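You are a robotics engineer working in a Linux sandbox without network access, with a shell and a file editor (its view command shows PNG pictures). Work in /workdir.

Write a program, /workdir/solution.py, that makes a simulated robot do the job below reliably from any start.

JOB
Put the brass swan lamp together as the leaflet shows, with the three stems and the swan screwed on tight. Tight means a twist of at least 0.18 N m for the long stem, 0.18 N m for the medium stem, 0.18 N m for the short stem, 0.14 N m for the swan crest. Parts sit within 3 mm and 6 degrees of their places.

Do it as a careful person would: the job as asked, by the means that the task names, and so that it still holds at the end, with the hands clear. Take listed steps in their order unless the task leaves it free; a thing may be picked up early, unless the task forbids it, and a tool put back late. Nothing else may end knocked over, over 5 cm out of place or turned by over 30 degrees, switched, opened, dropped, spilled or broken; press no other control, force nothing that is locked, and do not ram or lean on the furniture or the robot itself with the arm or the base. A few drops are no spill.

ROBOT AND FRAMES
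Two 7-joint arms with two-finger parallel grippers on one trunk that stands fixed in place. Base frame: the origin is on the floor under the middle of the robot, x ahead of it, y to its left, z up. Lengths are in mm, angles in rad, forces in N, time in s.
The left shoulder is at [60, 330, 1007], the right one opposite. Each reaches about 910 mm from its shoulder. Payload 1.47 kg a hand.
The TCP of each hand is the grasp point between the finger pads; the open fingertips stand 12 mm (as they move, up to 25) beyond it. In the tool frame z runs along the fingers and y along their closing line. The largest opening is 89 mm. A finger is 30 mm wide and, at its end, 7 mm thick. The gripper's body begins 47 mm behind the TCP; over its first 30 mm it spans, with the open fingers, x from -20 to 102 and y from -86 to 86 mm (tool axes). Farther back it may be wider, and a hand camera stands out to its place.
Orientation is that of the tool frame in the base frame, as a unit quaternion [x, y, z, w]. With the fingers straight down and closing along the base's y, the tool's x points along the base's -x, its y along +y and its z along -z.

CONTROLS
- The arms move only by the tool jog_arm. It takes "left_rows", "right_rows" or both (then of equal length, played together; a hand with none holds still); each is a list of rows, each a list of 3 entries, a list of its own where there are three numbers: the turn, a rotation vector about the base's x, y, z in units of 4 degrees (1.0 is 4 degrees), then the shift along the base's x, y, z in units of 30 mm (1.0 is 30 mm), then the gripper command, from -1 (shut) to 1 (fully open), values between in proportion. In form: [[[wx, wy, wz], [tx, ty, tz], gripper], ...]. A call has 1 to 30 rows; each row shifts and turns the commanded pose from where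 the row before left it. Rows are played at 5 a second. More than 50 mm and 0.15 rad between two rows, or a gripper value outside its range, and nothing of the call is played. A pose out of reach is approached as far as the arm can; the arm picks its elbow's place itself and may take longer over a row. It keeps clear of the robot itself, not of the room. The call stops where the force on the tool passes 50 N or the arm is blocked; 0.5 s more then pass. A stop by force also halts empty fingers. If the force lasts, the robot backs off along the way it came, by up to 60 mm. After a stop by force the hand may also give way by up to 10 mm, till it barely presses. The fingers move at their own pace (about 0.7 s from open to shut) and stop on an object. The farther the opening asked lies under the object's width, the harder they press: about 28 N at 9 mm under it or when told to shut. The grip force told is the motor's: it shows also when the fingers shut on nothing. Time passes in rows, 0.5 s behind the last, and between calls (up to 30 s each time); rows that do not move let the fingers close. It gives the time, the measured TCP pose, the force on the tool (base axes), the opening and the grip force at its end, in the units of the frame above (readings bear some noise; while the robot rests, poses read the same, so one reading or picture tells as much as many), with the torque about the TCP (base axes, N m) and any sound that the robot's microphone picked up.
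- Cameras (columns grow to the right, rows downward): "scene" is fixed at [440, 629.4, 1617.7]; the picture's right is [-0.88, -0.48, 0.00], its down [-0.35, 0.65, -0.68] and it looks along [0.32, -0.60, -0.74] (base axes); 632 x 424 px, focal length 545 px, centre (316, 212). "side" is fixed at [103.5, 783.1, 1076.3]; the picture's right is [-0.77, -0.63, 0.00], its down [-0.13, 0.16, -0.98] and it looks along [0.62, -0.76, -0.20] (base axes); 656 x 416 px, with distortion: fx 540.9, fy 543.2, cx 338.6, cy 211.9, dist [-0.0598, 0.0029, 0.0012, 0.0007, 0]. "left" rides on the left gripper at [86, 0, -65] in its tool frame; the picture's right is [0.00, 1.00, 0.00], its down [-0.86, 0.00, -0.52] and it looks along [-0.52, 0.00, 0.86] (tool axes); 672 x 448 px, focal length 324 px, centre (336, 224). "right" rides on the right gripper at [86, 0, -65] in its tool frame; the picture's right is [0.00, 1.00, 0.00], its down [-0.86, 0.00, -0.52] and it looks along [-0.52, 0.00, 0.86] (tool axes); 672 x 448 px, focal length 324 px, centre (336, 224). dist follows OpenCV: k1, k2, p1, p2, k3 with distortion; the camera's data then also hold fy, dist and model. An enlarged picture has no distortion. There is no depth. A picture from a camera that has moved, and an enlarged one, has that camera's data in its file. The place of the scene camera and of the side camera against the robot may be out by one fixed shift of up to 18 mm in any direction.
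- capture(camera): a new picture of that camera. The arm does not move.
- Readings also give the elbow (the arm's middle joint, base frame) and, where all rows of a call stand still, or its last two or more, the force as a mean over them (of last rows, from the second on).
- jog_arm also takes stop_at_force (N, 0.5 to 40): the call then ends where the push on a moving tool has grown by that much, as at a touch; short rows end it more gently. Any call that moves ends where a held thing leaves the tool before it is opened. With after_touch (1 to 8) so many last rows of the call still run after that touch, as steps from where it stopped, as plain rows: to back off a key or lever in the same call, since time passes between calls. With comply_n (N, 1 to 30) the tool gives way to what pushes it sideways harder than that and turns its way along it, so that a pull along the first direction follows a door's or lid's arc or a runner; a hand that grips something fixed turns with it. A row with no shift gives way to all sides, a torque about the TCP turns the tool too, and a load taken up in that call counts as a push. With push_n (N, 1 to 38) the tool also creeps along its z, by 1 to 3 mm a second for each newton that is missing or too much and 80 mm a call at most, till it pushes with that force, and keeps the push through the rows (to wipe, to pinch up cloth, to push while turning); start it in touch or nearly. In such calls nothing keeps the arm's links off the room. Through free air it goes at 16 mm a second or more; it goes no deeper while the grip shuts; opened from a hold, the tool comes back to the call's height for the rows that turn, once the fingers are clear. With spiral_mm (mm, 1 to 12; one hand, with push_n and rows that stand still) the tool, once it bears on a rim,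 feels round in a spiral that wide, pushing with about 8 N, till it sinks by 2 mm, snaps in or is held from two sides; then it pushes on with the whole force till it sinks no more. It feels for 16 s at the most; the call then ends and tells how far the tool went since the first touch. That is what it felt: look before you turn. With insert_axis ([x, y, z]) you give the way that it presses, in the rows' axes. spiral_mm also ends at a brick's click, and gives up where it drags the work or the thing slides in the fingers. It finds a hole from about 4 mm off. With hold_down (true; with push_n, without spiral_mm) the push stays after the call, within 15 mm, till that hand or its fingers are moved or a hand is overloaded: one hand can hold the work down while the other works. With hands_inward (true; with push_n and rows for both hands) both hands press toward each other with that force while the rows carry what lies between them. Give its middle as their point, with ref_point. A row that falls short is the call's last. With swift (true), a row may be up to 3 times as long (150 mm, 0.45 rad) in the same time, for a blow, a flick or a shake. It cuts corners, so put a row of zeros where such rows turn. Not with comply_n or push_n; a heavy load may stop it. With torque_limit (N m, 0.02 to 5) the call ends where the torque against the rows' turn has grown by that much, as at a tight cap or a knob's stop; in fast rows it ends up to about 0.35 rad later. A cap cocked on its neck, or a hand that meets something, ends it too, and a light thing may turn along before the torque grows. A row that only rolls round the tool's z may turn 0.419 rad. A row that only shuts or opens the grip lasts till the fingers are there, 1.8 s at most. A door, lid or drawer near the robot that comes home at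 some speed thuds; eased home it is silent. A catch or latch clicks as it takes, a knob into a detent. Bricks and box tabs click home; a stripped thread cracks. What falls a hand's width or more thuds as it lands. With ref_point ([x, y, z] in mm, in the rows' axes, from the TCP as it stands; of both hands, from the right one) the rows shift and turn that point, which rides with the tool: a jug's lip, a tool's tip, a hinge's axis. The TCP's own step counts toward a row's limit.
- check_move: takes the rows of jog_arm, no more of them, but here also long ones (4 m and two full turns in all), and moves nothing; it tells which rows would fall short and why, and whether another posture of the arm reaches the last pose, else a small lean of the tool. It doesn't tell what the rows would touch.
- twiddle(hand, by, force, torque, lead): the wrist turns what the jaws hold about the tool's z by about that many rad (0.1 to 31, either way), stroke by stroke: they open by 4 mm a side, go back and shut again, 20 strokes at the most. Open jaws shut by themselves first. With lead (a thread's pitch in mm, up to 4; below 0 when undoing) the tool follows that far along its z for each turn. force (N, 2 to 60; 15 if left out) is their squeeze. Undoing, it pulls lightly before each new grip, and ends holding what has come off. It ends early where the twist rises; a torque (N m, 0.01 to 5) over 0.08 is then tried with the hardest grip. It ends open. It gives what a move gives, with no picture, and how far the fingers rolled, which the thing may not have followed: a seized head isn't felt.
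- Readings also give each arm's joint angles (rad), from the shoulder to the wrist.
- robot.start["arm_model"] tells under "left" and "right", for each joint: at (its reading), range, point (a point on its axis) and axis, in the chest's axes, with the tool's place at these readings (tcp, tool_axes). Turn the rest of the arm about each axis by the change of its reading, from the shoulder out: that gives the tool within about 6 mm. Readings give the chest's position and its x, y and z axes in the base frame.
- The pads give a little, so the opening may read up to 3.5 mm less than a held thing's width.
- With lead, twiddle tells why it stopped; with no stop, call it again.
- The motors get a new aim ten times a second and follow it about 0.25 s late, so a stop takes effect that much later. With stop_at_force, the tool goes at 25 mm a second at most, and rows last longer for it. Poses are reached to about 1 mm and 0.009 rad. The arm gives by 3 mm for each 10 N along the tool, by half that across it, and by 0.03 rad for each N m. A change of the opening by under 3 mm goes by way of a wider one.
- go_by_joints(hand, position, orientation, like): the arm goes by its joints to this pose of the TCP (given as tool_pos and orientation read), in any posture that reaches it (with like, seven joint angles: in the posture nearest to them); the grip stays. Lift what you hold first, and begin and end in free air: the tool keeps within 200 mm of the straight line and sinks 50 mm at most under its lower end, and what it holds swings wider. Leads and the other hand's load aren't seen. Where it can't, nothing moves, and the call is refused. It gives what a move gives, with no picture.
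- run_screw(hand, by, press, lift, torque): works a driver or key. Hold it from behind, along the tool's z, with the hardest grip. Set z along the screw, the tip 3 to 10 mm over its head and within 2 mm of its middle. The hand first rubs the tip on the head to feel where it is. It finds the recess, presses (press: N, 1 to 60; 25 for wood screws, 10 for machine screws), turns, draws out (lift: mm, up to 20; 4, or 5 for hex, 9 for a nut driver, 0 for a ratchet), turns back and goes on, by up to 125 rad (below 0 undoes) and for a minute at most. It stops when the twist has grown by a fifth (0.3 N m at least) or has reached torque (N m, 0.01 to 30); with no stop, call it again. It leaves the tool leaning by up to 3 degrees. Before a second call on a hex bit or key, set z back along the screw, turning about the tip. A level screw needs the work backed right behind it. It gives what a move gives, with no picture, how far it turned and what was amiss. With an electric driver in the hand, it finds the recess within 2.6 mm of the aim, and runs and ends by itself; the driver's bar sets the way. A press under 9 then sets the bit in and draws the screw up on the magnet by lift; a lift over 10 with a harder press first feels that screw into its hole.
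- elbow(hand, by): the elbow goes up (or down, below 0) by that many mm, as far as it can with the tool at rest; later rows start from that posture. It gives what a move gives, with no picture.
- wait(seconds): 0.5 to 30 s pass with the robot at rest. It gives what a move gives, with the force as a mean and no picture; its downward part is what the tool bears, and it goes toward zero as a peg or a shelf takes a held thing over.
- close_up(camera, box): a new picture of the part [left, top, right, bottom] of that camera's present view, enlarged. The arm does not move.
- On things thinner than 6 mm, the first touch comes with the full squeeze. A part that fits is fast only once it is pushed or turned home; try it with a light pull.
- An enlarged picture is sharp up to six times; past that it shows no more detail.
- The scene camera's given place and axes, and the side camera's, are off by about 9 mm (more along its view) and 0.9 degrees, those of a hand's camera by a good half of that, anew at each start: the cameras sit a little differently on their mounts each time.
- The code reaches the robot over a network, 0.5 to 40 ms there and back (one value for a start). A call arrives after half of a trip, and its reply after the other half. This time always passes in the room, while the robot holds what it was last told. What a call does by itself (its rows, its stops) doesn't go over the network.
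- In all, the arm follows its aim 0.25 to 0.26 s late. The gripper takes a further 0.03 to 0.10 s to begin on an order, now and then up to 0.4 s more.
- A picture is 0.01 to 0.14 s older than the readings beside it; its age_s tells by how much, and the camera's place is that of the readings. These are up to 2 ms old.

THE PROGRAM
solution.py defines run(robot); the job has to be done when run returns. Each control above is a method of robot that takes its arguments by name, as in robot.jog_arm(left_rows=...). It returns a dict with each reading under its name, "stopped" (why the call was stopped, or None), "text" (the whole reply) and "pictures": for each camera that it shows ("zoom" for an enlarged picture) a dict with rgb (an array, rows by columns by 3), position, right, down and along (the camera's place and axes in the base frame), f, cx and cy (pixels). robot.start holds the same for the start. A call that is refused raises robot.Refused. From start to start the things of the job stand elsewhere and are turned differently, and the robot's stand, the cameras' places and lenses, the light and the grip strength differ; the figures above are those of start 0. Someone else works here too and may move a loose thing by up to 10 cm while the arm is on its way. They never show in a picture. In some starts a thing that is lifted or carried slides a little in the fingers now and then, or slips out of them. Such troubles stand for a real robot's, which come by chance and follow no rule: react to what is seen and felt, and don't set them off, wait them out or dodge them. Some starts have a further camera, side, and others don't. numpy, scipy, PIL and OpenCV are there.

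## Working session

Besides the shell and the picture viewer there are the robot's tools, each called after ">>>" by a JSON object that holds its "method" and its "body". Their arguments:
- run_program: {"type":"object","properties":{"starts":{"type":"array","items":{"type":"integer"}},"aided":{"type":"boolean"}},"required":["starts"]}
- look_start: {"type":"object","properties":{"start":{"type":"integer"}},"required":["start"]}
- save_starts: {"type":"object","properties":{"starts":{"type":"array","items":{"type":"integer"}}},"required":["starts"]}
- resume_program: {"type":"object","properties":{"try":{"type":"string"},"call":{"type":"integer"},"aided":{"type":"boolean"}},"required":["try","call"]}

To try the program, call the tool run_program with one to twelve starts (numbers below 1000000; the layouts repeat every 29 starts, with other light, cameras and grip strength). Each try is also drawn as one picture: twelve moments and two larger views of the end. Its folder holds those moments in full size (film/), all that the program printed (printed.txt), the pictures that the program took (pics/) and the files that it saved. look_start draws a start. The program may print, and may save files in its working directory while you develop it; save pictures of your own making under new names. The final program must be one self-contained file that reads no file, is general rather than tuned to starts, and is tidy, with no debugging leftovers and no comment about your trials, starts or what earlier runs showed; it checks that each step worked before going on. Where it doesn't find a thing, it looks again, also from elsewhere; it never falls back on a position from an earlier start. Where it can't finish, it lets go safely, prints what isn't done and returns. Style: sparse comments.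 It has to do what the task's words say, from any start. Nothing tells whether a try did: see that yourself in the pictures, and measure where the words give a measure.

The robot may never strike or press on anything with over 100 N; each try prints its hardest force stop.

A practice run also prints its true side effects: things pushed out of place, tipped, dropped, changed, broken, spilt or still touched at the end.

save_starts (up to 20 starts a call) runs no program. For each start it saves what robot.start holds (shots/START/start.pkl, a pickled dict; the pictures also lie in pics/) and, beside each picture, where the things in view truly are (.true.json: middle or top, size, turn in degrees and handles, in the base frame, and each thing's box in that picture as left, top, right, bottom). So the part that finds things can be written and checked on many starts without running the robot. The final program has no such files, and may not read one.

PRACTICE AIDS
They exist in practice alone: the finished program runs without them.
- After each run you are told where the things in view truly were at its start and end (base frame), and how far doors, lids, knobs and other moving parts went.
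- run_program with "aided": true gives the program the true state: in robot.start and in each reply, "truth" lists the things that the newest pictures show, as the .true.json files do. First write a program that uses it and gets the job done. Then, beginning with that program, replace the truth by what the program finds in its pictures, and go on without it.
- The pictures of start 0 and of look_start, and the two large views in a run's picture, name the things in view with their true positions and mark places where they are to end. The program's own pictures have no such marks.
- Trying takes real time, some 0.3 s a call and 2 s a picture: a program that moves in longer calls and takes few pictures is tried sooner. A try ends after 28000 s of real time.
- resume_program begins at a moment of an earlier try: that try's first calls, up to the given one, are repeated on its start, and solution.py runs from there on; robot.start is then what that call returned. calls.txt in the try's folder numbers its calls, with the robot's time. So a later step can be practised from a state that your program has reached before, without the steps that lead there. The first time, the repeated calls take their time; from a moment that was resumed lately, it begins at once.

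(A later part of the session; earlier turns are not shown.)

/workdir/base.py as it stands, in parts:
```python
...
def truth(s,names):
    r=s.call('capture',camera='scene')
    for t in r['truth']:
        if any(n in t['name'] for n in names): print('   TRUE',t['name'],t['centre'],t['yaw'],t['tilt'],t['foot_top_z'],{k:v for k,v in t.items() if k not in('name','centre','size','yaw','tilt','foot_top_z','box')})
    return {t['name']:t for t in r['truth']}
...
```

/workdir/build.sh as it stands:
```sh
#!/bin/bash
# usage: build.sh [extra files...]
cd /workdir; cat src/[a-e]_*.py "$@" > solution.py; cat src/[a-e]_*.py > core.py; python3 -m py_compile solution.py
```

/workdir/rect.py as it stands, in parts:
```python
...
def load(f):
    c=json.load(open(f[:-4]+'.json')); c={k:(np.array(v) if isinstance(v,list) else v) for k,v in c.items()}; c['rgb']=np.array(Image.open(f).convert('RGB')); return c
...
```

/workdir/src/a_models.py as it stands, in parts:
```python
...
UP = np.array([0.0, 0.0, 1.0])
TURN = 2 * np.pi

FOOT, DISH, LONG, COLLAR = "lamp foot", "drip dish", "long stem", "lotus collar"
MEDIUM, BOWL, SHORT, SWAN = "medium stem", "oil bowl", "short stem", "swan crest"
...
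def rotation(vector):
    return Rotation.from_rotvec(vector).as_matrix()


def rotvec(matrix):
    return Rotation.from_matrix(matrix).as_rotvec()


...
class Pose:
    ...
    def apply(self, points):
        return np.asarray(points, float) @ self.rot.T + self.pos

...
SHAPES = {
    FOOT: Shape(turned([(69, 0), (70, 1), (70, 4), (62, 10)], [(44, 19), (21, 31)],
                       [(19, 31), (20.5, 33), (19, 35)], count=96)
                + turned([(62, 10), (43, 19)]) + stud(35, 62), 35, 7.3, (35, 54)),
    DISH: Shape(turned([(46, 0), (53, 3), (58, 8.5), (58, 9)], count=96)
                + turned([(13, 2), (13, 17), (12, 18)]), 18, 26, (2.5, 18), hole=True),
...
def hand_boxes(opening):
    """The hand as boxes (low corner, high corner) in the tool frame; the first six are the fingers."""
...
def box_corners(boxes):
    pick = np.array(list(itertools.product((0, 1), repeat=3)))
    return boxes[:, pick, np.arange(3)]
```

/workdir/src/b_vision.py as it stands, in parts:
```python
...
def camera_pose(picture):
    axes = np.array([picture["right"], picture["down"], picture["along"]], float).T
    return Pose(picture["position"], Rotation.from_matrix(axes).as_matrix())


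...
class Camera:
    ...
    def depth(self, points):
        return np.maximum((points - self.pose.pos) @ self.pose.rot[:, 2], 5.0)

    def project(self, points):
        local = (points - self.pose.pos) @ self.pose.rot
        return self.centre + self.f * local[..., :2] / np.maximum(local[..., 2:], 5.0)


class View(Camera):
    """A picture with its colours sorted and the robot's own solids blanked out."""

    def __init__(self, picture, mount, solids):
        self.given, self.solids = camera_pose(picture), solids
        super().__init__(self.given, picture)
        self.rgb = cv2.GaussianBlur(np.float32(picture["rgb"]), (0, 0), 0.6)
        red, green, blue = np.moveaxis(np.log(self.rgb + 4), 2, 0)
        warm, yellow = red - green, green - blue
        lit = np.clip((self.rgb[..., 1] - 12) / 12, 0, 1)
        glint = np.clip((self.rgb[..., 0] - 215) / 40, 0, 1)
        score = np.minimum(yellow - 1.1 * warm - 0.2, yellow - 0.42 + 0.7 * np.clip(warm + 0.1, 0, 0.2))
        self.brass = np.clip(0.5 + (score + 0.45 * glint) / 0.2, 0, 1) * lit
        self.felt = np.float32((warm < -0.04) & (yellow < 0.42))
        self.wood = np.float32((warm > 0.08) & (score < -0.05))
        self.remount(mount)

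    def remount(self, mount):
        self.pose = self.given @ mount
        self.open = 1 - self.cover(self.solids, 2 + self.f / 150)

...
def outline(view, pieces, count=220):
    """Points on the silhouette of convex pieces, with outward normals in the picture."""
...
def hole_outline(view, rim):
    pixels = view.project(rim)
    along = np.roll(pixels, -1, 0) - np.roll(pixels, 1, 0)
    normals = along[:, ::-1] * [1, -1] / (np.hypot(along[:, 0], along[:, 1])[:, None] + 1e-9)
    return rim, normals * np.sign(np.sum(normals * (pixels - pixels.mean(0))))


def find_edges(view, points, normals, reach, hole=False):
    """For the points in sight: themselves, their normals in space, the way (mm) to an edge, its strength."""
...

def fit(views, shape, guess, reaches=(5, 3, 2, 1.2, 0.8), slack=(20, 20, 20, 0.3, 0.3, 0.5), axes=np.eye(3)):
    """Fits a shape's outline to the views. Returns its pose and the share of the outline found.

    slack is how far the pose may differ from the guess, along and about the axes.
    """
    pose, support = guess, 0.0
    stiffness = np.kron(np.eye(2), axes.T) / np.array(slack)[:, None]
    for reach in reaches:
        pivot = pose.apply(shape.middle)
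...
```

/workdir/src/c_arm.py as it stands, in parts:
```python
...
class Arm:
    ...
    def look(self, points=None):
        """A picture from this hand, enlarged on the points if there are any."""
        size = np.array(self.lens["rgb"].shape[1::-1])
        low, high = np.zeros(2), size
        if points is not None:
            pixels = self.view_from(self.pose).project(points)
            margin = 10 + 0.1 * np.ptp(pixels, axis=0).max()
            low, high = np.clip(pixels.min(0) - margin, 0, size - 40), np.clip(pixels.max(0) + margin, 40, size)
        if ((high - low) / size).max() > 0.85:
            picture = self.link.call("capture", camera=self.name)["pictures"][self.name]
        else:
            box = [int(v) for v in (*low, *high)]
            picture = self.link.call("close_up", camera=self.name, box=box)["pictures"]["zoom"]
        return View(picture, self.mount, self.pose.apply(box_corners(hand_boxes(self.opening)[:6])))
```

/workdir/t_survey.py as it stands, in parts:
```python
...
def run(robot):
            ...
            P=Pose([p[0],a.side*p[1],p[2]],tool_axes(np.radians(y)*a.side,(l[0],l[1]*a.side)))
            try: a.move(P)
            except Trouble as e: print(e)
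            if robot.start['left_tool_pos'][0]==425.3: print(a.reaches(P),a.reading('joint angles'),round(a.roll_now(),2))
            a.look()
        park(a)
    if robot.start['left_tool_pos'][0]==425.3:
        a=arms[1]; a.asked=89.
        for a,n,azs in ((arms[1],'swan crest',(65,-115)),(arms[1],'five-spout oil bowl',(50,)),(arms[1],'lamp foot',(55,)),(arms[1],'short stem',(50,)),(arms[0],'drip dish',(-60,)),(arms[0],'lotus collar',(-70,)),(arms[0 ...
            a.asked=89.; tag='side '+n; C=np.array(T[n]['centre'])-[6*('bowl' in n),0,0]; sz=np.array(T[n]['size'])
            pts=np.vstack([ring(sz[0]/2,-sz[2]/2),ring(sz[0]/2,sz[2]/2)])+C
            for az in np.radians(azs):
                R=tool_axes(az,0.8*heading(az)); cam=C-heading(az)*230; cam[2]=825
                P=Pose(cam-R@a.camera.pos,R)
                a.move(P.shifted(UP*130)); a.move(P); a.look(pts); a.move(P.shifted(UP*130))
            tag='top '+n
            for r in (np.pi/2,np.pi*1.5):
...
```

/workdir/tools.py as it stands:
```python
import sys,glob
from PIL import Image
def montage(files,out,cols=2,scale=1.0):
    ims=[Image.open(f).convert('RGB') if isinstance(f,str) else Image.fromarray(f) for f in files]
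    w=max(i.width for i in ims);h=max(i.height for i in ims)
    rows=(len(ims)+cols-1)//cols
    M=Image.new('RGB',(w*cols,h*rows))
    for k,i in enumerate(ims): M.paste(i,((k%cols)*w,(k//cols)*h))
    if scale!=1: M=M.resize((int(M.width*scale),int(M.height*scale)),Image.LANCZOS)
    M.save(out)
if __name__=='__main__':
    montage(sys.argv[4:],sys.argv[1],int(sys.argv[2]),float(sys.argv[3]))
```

View /workdir/tmp/a.png

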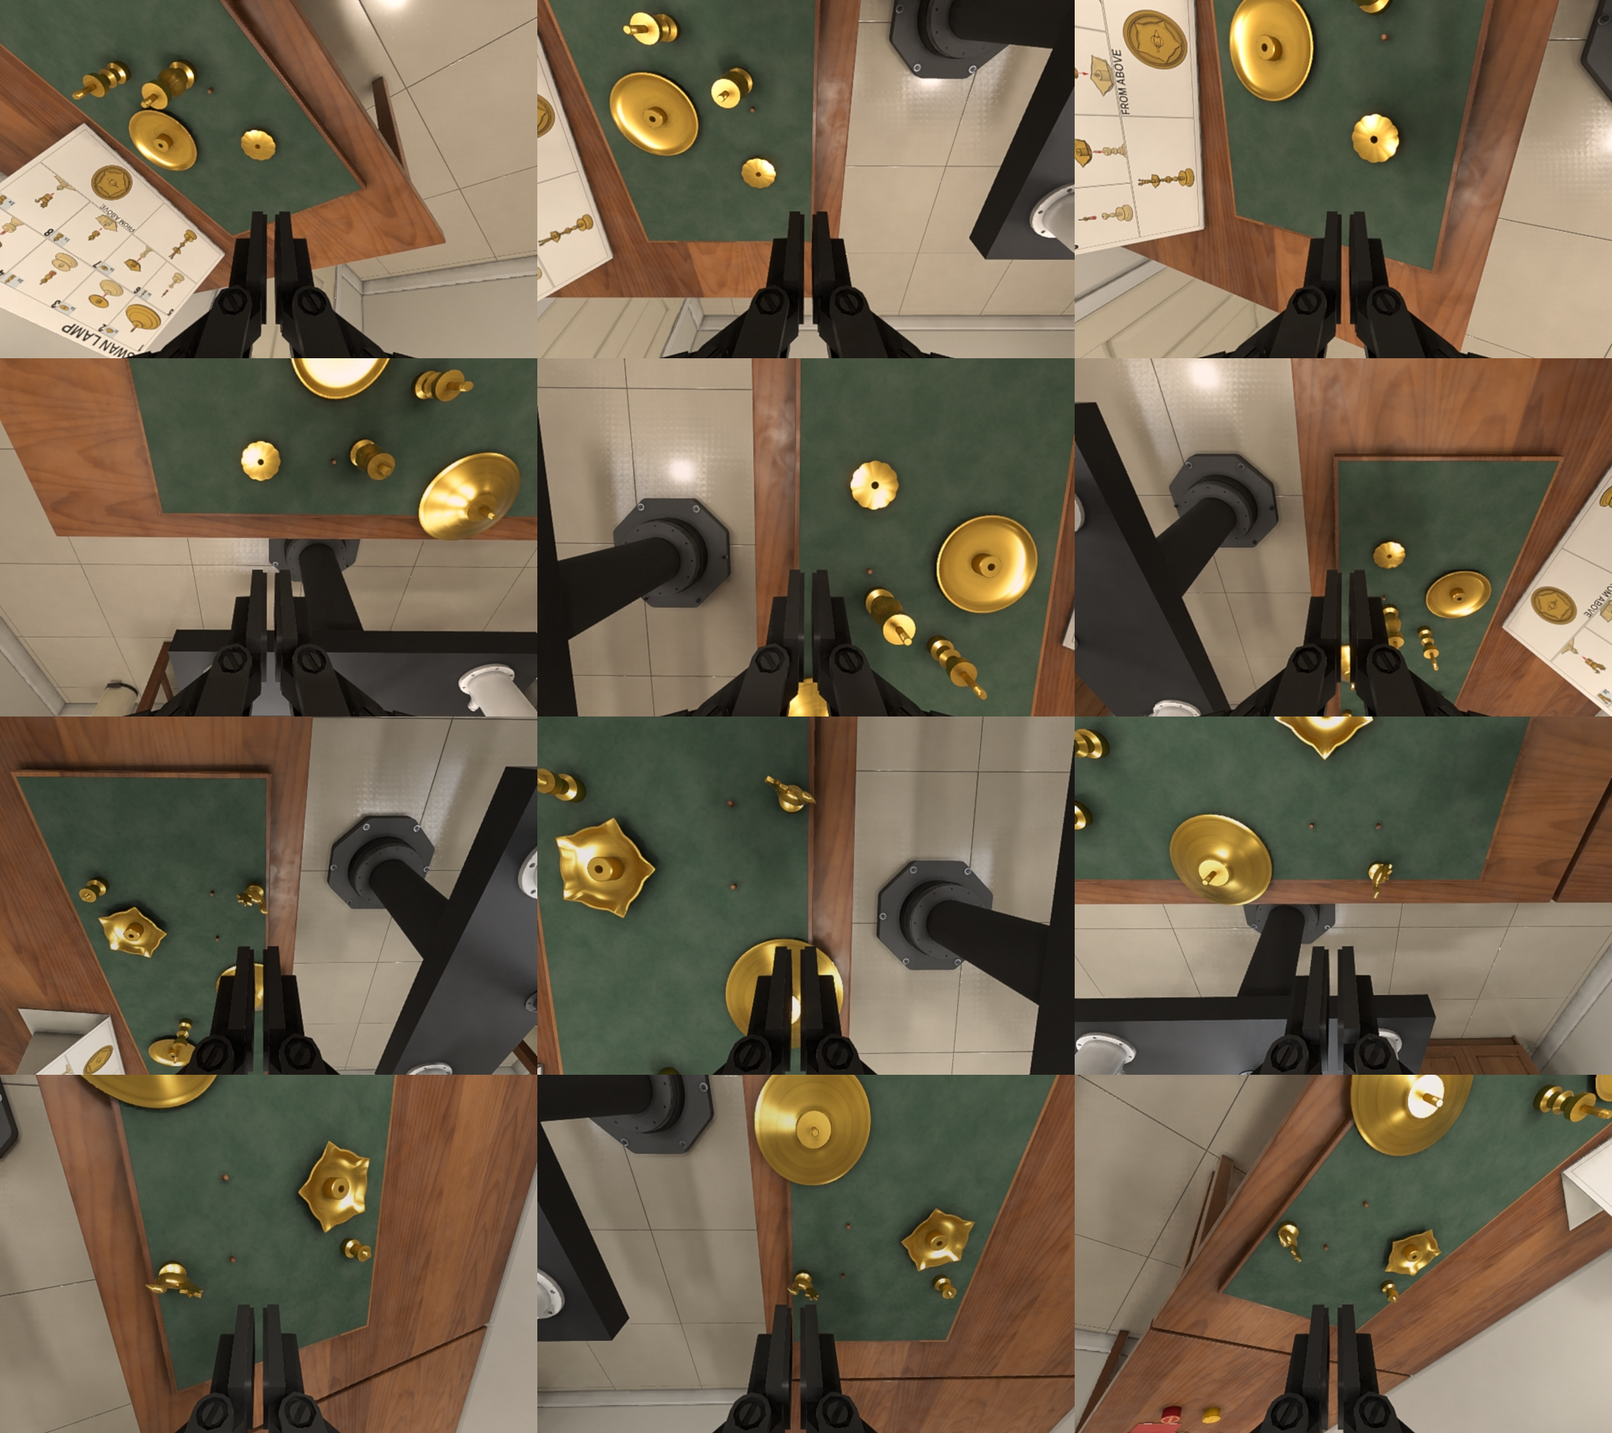

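```bash
cd /workdir && cat > tmp/v2.py <<'E'
import pickle,sys
sys.path.insert(0,'/workdir')
from tools import montage
L=pickle.load(open('runs/009_start0/log.pkl','rb'))
montage([l['pic']['rgb'] for l in L[14:23]],'tmp/a.png',3,0.9)
montage([l['pic']['rgb'] for l in L[23:]],'tmp/b.png',4,0.7)
E
python3 tmp/v2.py
```

```text
(no output)
```

View /workdir/tmp/a.png

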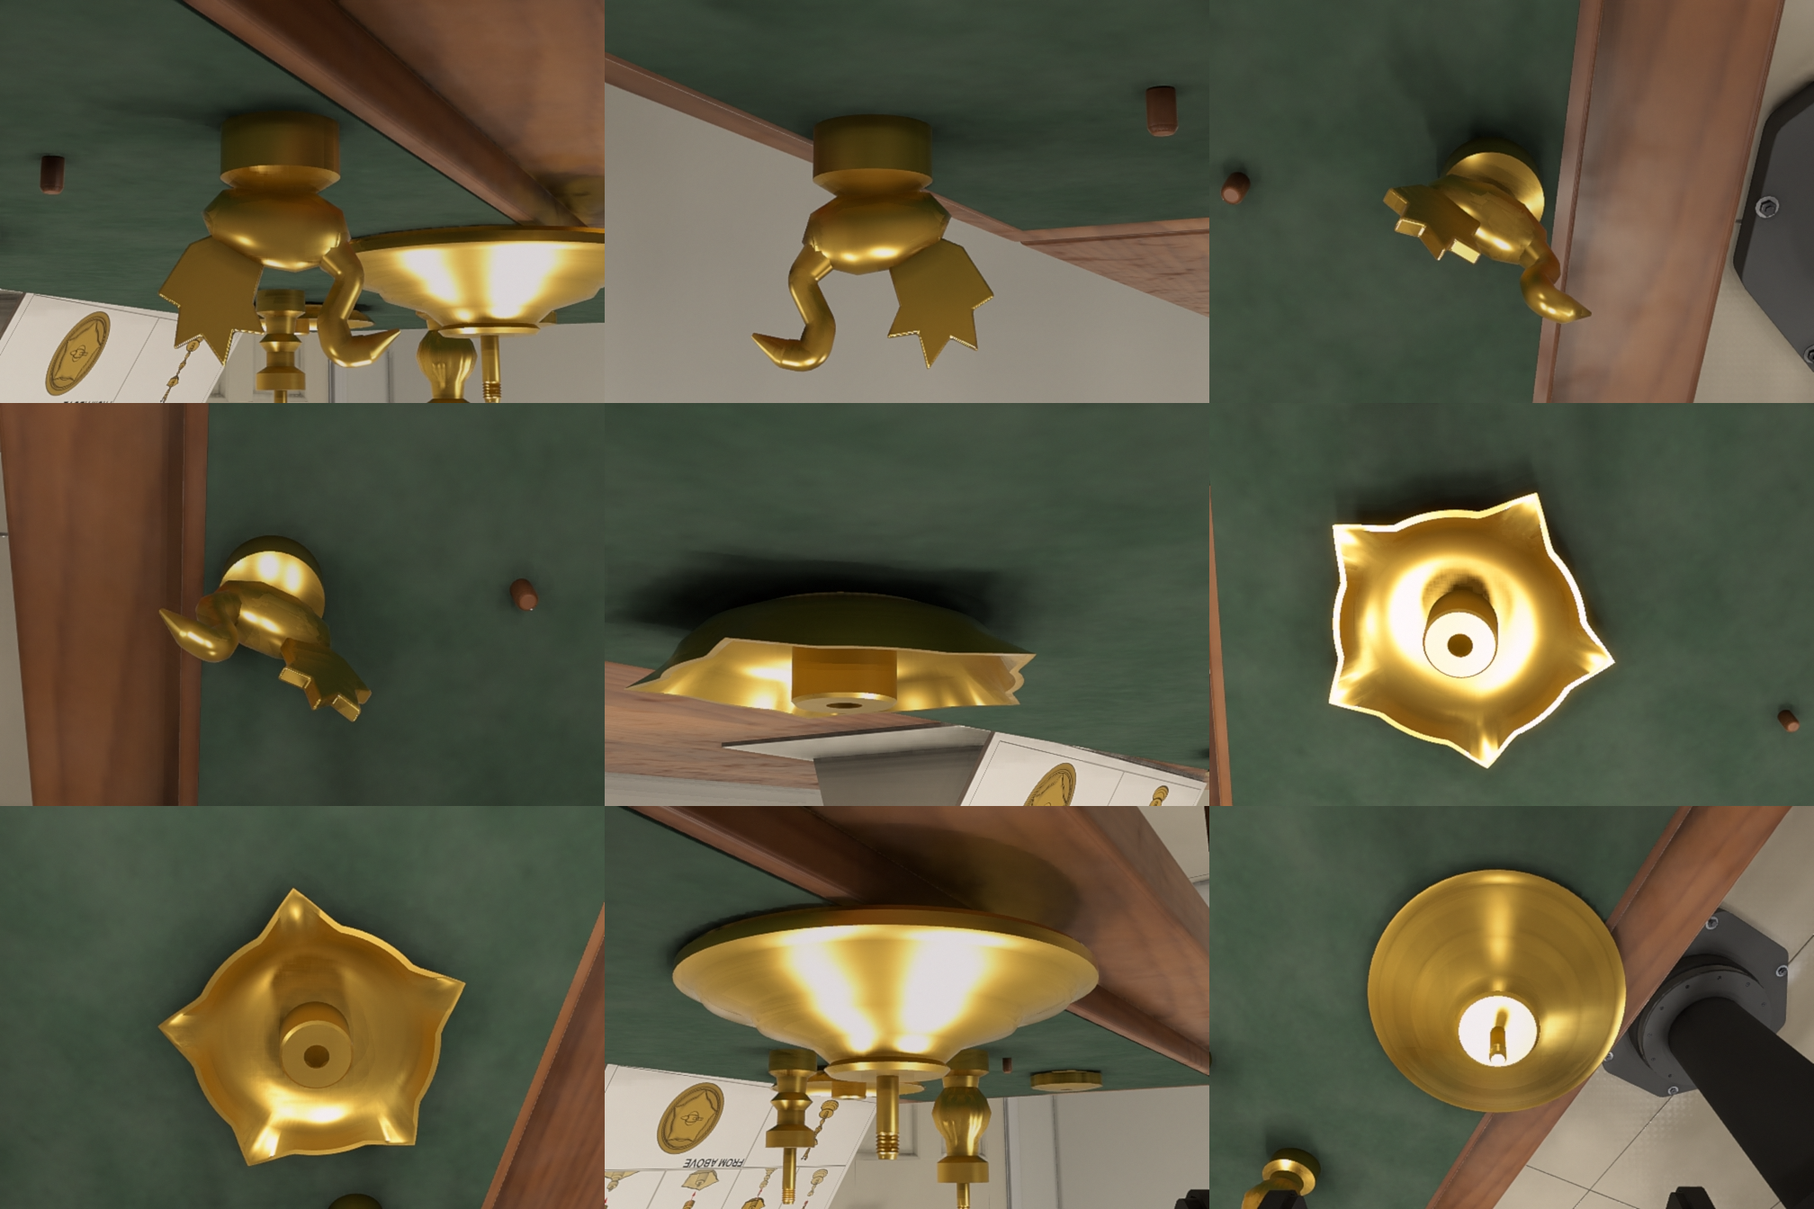

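View /workdir/tmp/b.png

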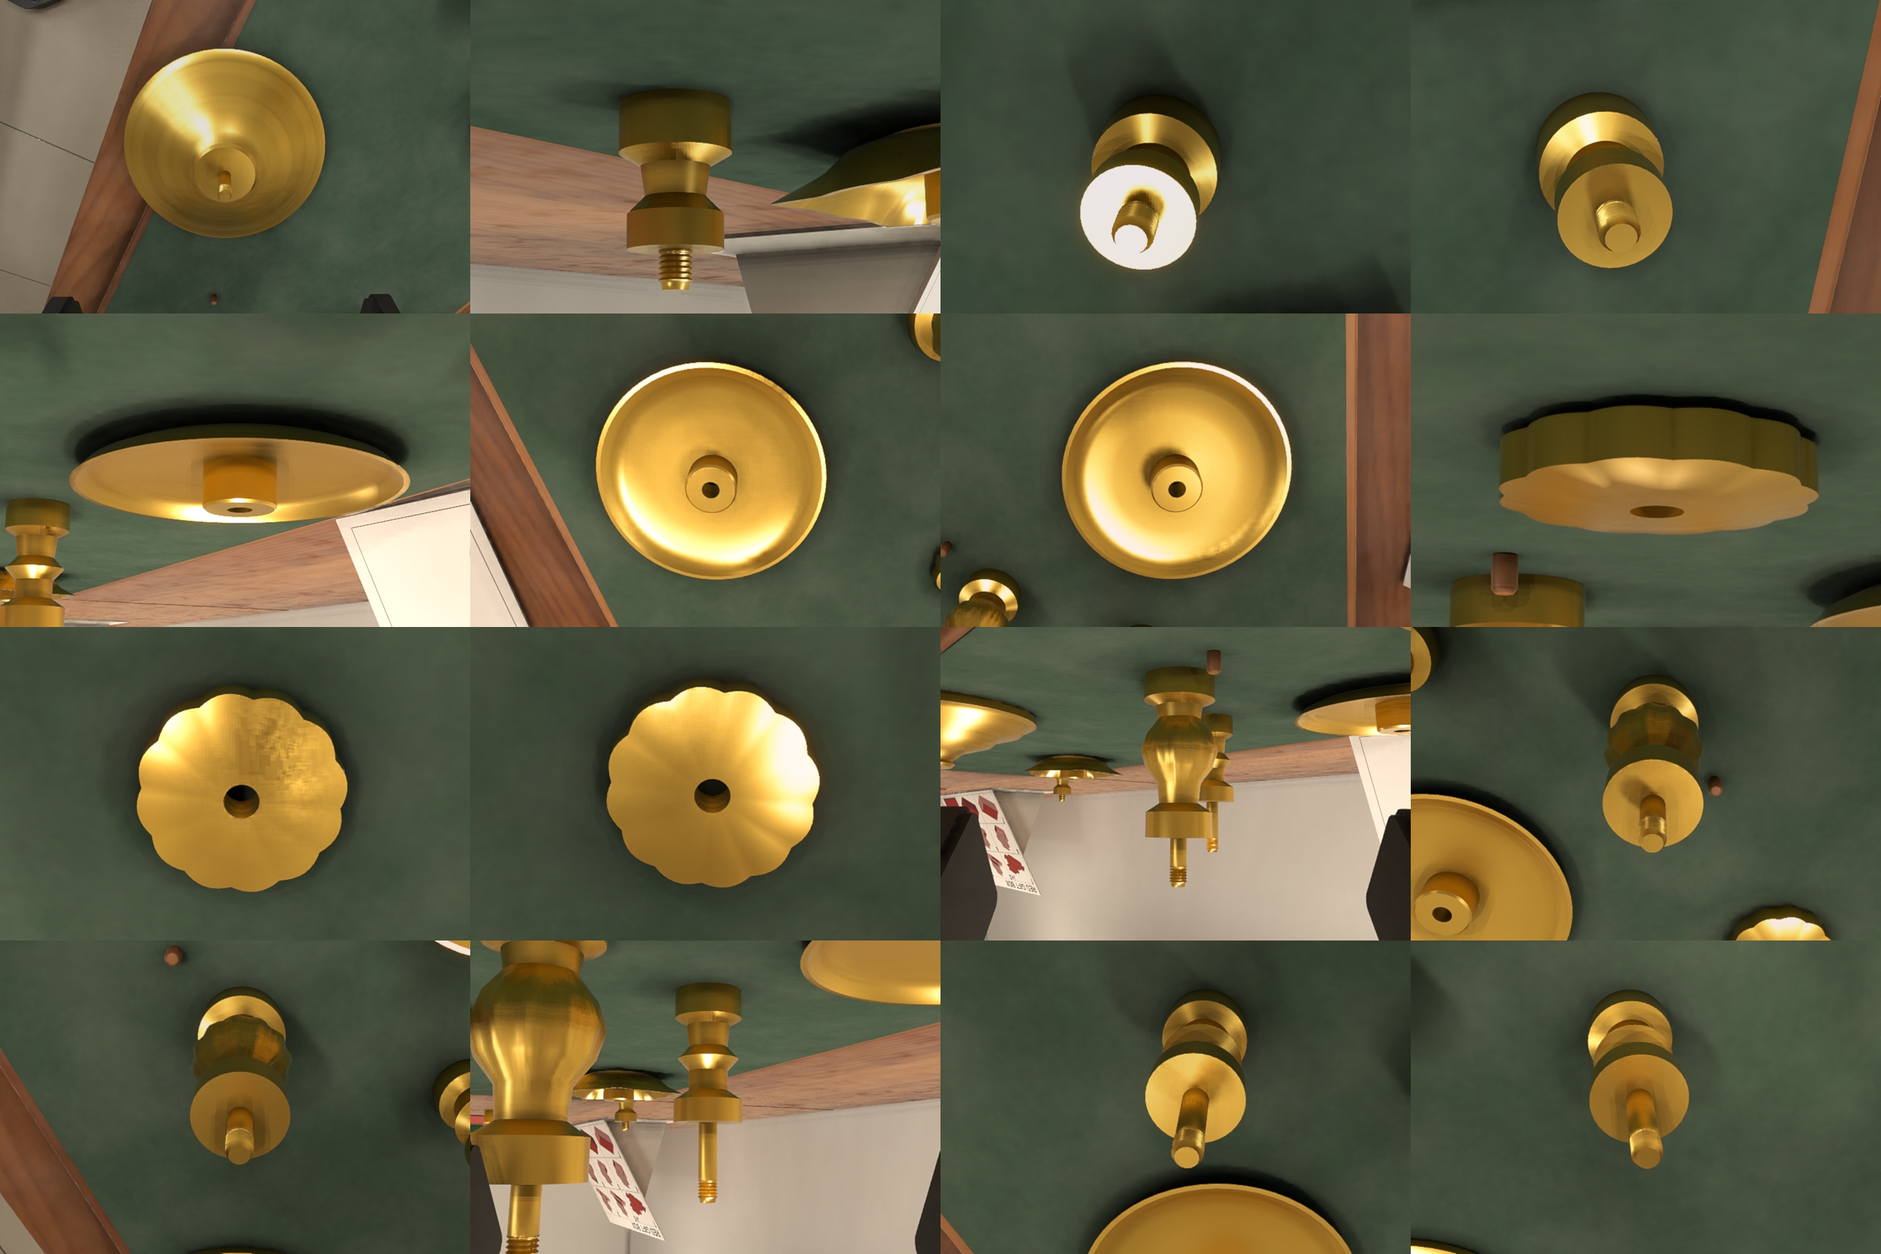

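```bash
cd /workdir && python3 - <<'E'
s=open('src/b_vision.py').read()
i=s.index('def fit(')
s=s[:i]+'''class Edges:
    """How far a shape's outline lies from the edges in one view."""

    def __init__(self, view, shape, pose, reach):
        self.view, self.reach = view, reach
        self.grain = float(view.depth(pose.apply(shape.middle))) / view.f
        found = [find_edges(view, *outline(view, [pose.apply(piece) for piece in shape.pieces]), reach)]
        if shape.hole is not None and reach < 2.5 and self.grain < 0.5:
            found.append(find_edges(view, *hole_outline(view, pose.apply(shape.hole)), reach, hole=True))
        self.points, self.normals, self.way, self.strength = (np.concatenate(column) for column in zip(*found))

    def slopes(self, pivot):
        return np.c_[self.normals, np.cross(self.points - pivot, self.normals)]


def solve(edges, slopes, prior, drift):
    """Robust least squares. Returns the change, the information on it, and which edges then agree."""
    slopes, reach = np.vstack(slopes), edges[0].reach
    way, strength = np.concatenate([e.way for e in edges]), np.concatenate([e.strength for e in edges])
    grains = np.concatenate([np.full(len(e.way), e.grain) for e in edges])
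    change = np.zeros(len(drift))
    for softness in (0.8, 0.4, 0.2, 0.15):
        spread = np.maximum(softness * reach, 0.5 * grains)
        weighted = slopes.T * (strength / (1 + ((way - slopes @ change) / spread) ** 2) / (0.5 + grains + reach / 4) ** 2)
        information = weighted @ slopes + prior
        change = np.linalg.solve(information, weighted @ way - prior @ drift)
    return change, information, (np.abs(way - slopes @ change) < 0.4 + 0.6 * grains) & (strength > 0.3)


def nudge(pose, shape, change):
    rot = rotation(change[3:]) @ pose.rot
    return Pose(pose.apply(shape.middle) + change[:3] - rot @ shape.middle, rot)


def fit(views, shape, guess, reaches=(5, 3, 2, 1.2, 0.8), slack=(20, 20, 20, 0.3, 0.3, 0.5), axes=np.eye(3)):
    """Fits a shape's outline to the views. Returns its pose and the share of the outline found.

    slack is how far the pose may differ from the guess, along and about the axes.
    """
    pose, support = guess, 0.0
    stiffness = np.kron(np.eye(2), axes.T) / np.array(slack)[:, None]
    views = [view for view in views if view.frames(guess.apply(shape.middle), -shape.radius)]
    for reach in reaches:
        pivot = pose.apply(shape.middle)
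        edges = [Edges(view, shape, pose, reach) for view in views]
        if sum(len(e.way) for e in edges) < 25:
            return guess, 0.0
        drift = np.r_[pivot - guess.apply(shape.middle), rotvec(pose.rot @ guess.rot.T)]
        change, _, agree = solve(edges, [e.slopes(pivot) for e in edges], stiffness.T @ stiffness, drift)
        pose, support = nudge(pose, shape, change), float(agree.mean())
    return pose, support


def calibrate(views, mounts, poses, reaches):
    """Adjusts the cameras' mounts together with parts that stand upright on one level."""
    names = list(poses)
    size = 13 + 3 * len(names)
    prior = np.diag(1 / np.array([5, 5, 5, 0.01, 0.01, 0.01] * 2 + [20] + [20, 20, 0.3] * len(names)) ** 2)
    for reach in reaches:
        edges, slopes = [], []
        for (k, name), view in itertools.product(enumerate(names), views):
            pivot = poses[name].apply(SHAPES[name].middle)
            if view.frames(pivot):
                edges.append(Edges(view, SHAPES[name], poses[name], reach))
                rows = np.zeros((len(edges[-1].way), size))
                rows[:, [13 + 3 * k, 14 + 3 * k, 12, 15 + 3 * k]] = edges[-1].slopes(pivot)[:, [0, 1, 2, 5]]
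                first = 6 * HANDS.index(view.hand)
                rows[:, first:first + 6] = -edges[-1].slopes(view.pose.pos) @ np.kron(np.eye(2), view.pose.rot)
                slopes.append(rows)
        drift = np.zeros(size)
        drift[:12] = np.ravel([(mounts[hand].pos, rotvec(mounts[hand].rot)) for hand in HANDS])
        change, information, agree = solve(edges, slopes, prior, drift)
        for hand, step in zip(HANDS, change[:12].reshape(2, 6)):
            mounts[hand] = mounts[hand] @ Pose(step[:3], rotation(step[3:]))
        for name, (x, y, yaw) in zip(names, change[13:].reshape(-1, 3)):
            poses[name] = nudge(poses[name], SHAPES[name], np.array([x, y, change[12], 0, 0, yaw]))
        for view in views:
            view.remount(mounts[view.hand])
    return float(agree.mean()), np.sqrt(np.diag(np.linalg.inv(information)))
'''
s=s.replace('''        return self.centre + self.f * local[..., :2] / np.maximum(local[..., 2:], 5.0)
''','''        return self.centre + self.f * local[..., :2] / np.maximum(local[..., 2:], 5.0)

    def frames(self, point, margin=0.0):
        """Whether the point is in the picture by a margin in mm."""
        pixel, margin = self.project(point), margin * self.f / self.depth(point)
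        return bool(self.depth(point) > 20 and (pixel > margin).all() and (pixel < self.size - margin).all())
''')
s=s.replace('''def __init__(self, picture, mount, solids):
        self.given, self.solids = camera_pose(picture), solids''','''def __init__(self, picture, hand, mount, solids):
        self.given, self.hand, self.solids = camera_pose(picture), hand, solids''')
open('src/b_vision.py','w').write(s)
s=open('src/a_models.py').read()
s=s.replace('TURN = 2 * np.pi\n','TURN = 2 * np.pi\nHANDS = ["left", "right"]\n')
open('src/a_models.py','w').write(s)
s=open('src/c_arm.py').read()
s=s.replace('View(picture, self.mount','View(picture, self.name, self.mount')
open('src/c_arm.py','w').write(s)
E
cat > dev.py <<'E'
import pickle,sys,time
sys.path.insert(0,'/workdir')
from core import *
from tools import montage
np.set_printoptions(precision=2,suppress=True,linewidth=200)
def tpose(t):
    n=t['name'].replace('five-spout ','')
    R=rotation(UP*np.radians(t['yaw']))
    p=np.array(t['centre'],float); p[2]=t['foot_top_z'][0]
    return n,Pose(p,R)
def truths(T): return {n:p for n,p in map(tpose,T.values()) if n in SHAPES}
def mkview(l,mounts=None):
    return View(l['pic'],l['h'],mounts[l['h']] if mounts else Pose(np.zeros(3)),Pose(l['pos'],l['rot']).apply(box_corners(hand_boxes(l['opening'])[:6])))
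def overlay(view,items,S=1,edges=None,gamma=0.7):
    im=(255*(np.clip(view.rgb,0,255)/255)**gamma).astype(np.uint8)
    im[view.open<1]=im[view.open<1]//2+np.uint8([0,0,60])
    im=cv2.resize(im,None,fx=S,fy=S,interpolation=cv2.INTER_CUBIC)
    for sh,p in items:
        if not view.frames(p.apply(sh.middle),-sh.radius): continue
        pts,_=outline(view,[p.apply(q) for q in sh.pieces])
        if sh.hole is not None: pts=np.vstack([pts,p.apply(sh.hole)[::2]])
        for u in view.project(pts): cv2.circle(im,tuple(np.clip(((u+.5)*S-.5)*16,-1e6,1e6).astype(int).tolist()),16,(255,0,0),-1,cv2.LINE_AA,4)
    return im
E
cat > tmp/c1.py <<'E'
from dev import *
for s in (0,13,24):
    L=pickle.load(open(f'runs/009_start{s}/log.pkl','rb'))
    T=truths(L[-1]['truth']); P=dict(T)
    P[BOWL]=Pose(P[BOWL].pos+[6,0,0],P[BOWL].rot)
    mounts={h:Pose(np.zeros(3)) for h in HANDS}
    t=time.time()
    V=[mkview(l) for l in L if l['tag']=='survey']
    print(time.time()-t)
    r=calibrate(V,mounts,P,(10,8,5,3,2,1.5,1.5))
    print(s,time.time()-t,r[0],r[1][:13]*([1,1,1,57,57,57]*2+[1]))
    for h in HANDS: print(h,mounts[h].pos,np.degrees(rotvec(mounts[h].rot)))
    for n in P: print(n,P[n].pos-T[n].pos,np.degrees(rotvec(P[n].rot@T[n].rot.T))[2].round(1), round(fit(V,SHAPES[n],P[n],(1.5,))[1],2))
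    if s==0:
        pickle.dump((mounts,P),open('tmp/cal0.pkl','wb'))
        Z=[mkview(l,mounts) for l in L[14:]]
        ims=[overlay(v,[(SHAPES[n],P[n]) for n in P if n in l['tag']]) for v,l in zip(Z,L[14:])]
        montage(ims[:9],'tmp/a.png',3,1); montage(ims[9:],'tmp/b.png',4,0.75)
E
./build.sh && PYTHONPATH=. python3 tmp/c1.py
```

```text
Traceback (most recent call last):
  File "/workdir/tmp/c1.py", line 1, in <module>
    from dev import *
  File "/workdir/dev.py", line 3, in <module>
    from core import *
  File "/workdir/core.py", line 9, in <module>
    import cv2
ModuleNotFoundError: No module named 'cv2'
```

View /workdir/tmp/a.png

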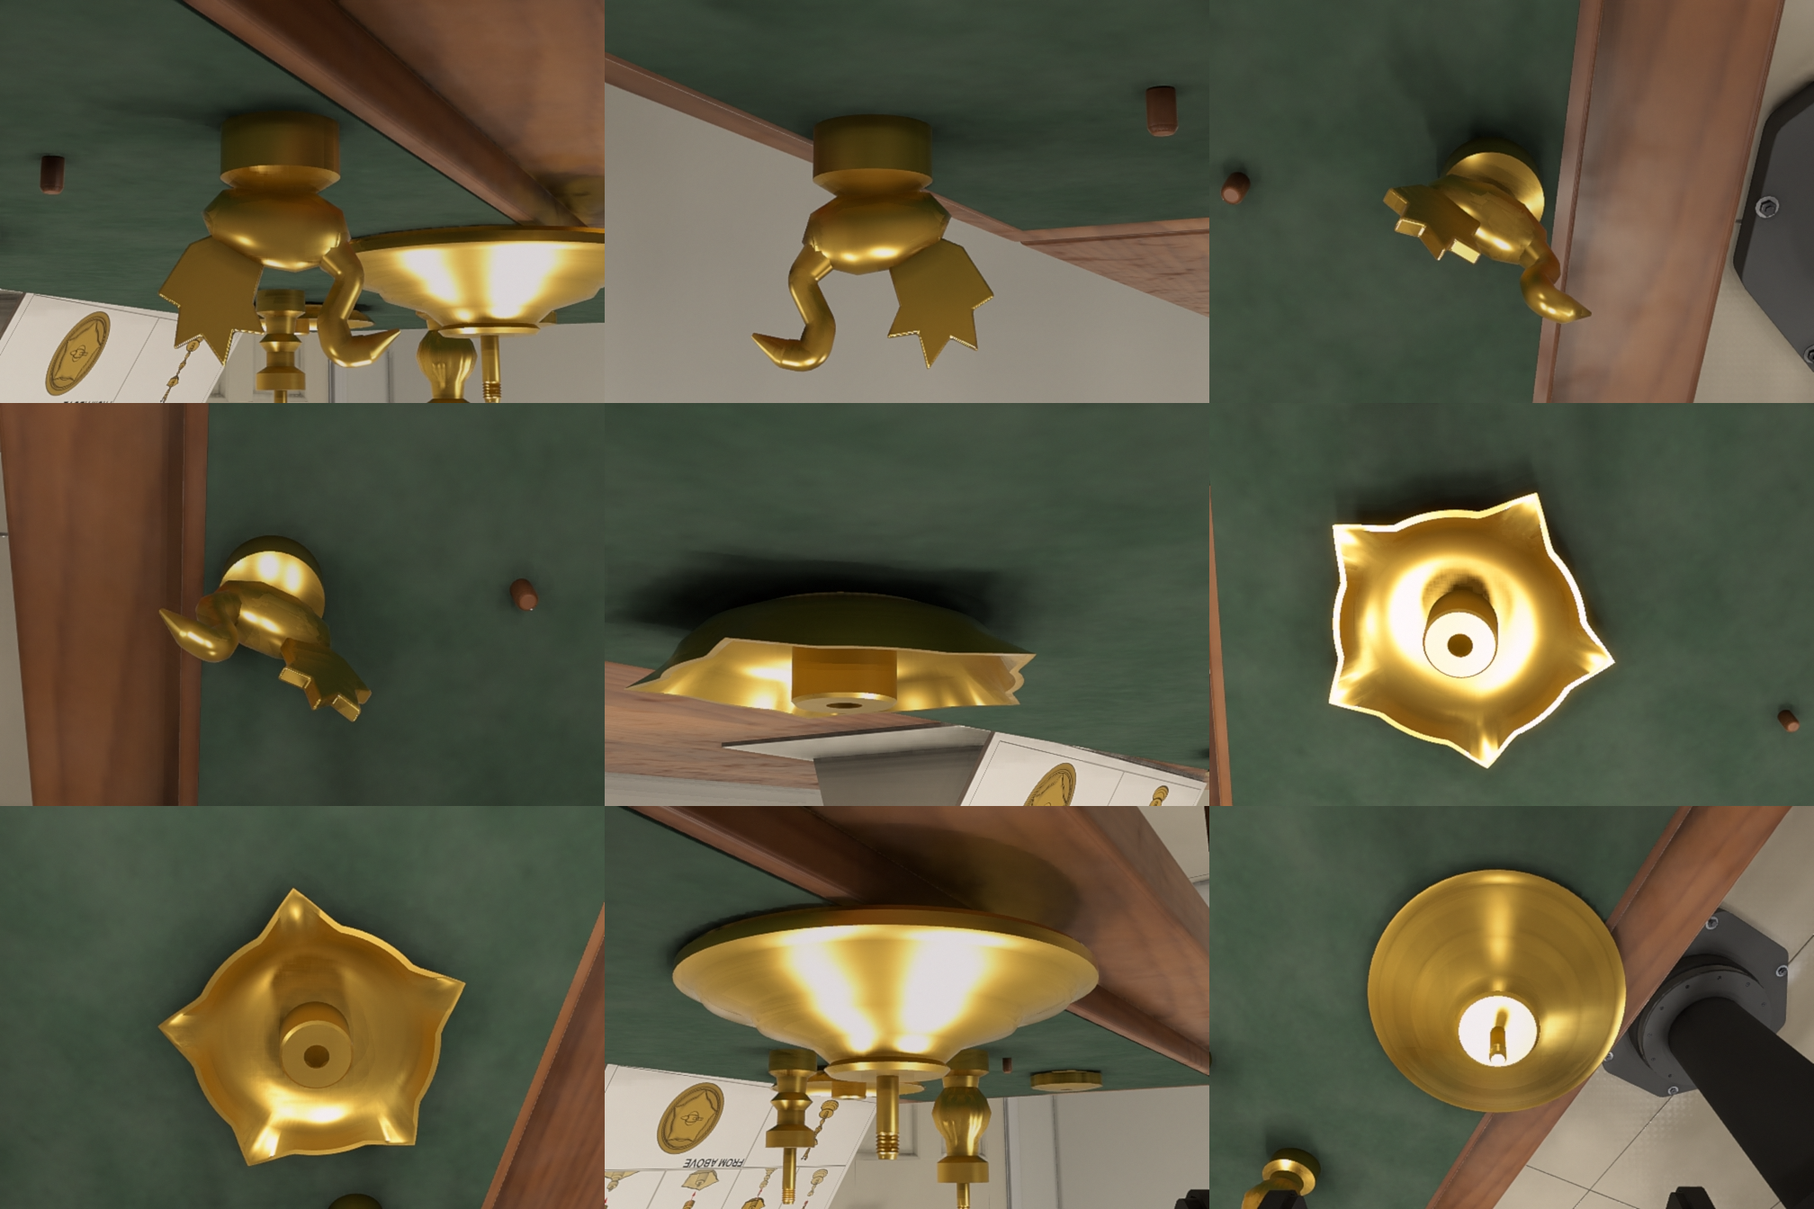

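```bash
cd /workdir && echo $PYTHONPATH; printf '#!/bin/bash\ncd /workdir; OMP_NUM_THREADS=1 OPENBLAS_NUM_THREADS=1 PYTHONPATH=$PYTHONPATH:/workdir exec python3 "$@"\n' > py; chmod +x py; ./py tmp/c1.py
```

```text
0.12352514266967773
0 0.7169857025146484 0.6489028213166145 [0.25 0.31 0.3  0.04 0.03 0.02 0.27 0.25 0.33 0.04 0.03 0.03 0.25]
left [-0.56 -0.02 -6.14] [-0.09  0.07 -0.45]
right [ 2.15 -6.05 -1.12] [0.27 1.25 0.01]
lamp foot [-0.78 -0.04  1.35] -2.2 0.71
drip dish [-1.66  1.05  1.35] -11.1 0.7
lotus collar [0.91 0.68 1.35] 0.3 0.32
oil bowl [3.93 0.13 1.35] 0.2 0.76
long stem [-1.31  0.67  1.35] 0.3 0.79
medium stem [-2.06  0.99  1.35] -2.1 0.8
short stem [-0.81  0.5   1.35] -3.0 0.94
swan crest [-1.79 -0.06  1.35] 1.6 0.72
0.07694339752197266
13 0.6518049240112305 0.7035389482008699 [0.23 0.35 0.28 0.05 0.03 0.02 0.26 0.29 0.28 0.05 0.03 0.03 0.26]
left [ 3.82 -6.37 -6.3 ] [-0.25 -0.19  0.47]
right [ 5.71 -0.79  6.49] [0.23 0.06 0.12]
lamp foot [ 0.14 -0.11  3.26] -2.3 0.9
drip dish [ 0.16 -0.08  3.26] -1.0 0.85
lotus collar [-1.42  0.97  3.26] 0.3 0.44
oil bowl [4.28 0.02 3.26] -0.5 0.6
long stem [0.21 0.01 3.26] 4.2 0.77
medium stem [0.27 0.13 3.26] -9.3 0.86
short stem [-0.69 -0.23  3.26] -7.8 0.9
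swan crest [ 0.31 -0.42  3.26] -2.9 0.72
0.06047368049621582
24 0.6729116439819336 0.6988567990373045 [0.31 0.34 0.29 0.05 0.04 0.03 0.22 0.27 0.27 0.04 0.03 0.02 0.25]
left [2.77 3.51 1.03] [-0.04 -0.48  0.08]
right [ 3.43  0.05 -3.18] [-0.4  -0.32 -0.04]
lamp foot [-0.26  0.71  0.96] 1.4 0.87
drip dish [0.72 0.03 0.96] -2.2 0.8
lotus collar [-0.29 -0.54  0.96] -0.1 0.55
oil bowl [5.38 0.33 0.96] -0.5 0.67
long stem [0.39 0.62 0.96] 1.3 0.91
medium stem [0.44 0.52 0.96] 6.2 0.92
short stem [0.43 1.07 0.96] 5.6 0.95
swan crest [-1.94 -0.07  0.96] 1.3 0.67
```

```bash
cd /workdir && cat > tmp/c2.py <<'E'
from dev import *
L=pickle.load(open(f'runs/009_start0/log.pkl','rb'))
T=truths(L[-1]['truth'])
mounts,P=pickle.load(open('tmp/cal0.pkl','rb'))
V=[mkview(l,mounts) for l in L]
r=calibrate(V,mounts,P,(4,3,2,1.5,1.5,1,1))
print(r[0],r[1][:13]*([1,1,1,57,57,57]*2+[1]))
for h in HANDS: print(h,mounts[h].pos,np.degrees(rotvec(mounts[h].rot)))
for n in P: print(n,P[n].pos-T[n].pos,np.degrees(rotvec(P[n].rot@T[n].rot.T))[2].round(1), round(fit(V,SHAPES[n],P[n],(1.5,))[1],2))
pickle.dump((mounts,P),open('tmp/cal0.pkl','wb'))
ims=[overlay(v,[(SHAPES[n],P[n]) for n in P if n in l['tag']]) for v,l in zip(V[14:],L[14:])]
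montage(ims[:9],'tmp/a.png',3,1); montage([ims[9+i] for i in (1,2,4,5,7,8,10,12,13)],'tmp/b.png',3,1)
E
./py tmp/c2.py
```

```text
0.5468405215646941 [0.09 0.14 0.16 0.02 0.01 0.02 0.1  0.14 0.17 0.02 0.02 0.02 0.11]
left [-1.44 -0.62 -5.98] [-0.08  0.17 -0.46]
right [ 2.17 -6.5   0.1 ] [0.28 1.23 0.03]
lamp foot [-0.69 -0.26 -0.44] -3.6 0.66
drip dish [-0.39  0.67 -0.44] -8.0 0.53
lotus collar [ 0.7  -1.45 -0.44] 0.1 0.32
oil bowl [ 4.61 -0.19 -0.44] 0.0 0.64
long stem [-0.55  0.32 -0.44] 3.8 0.77
medium stem [-1.08  0.38 -0.44] -0.4 0.75
short stem [-0.13  0.08 -0.44] -5.1 0.76
swan crest [-1.75 -0.22 -0.44] 1.5 0.6
```

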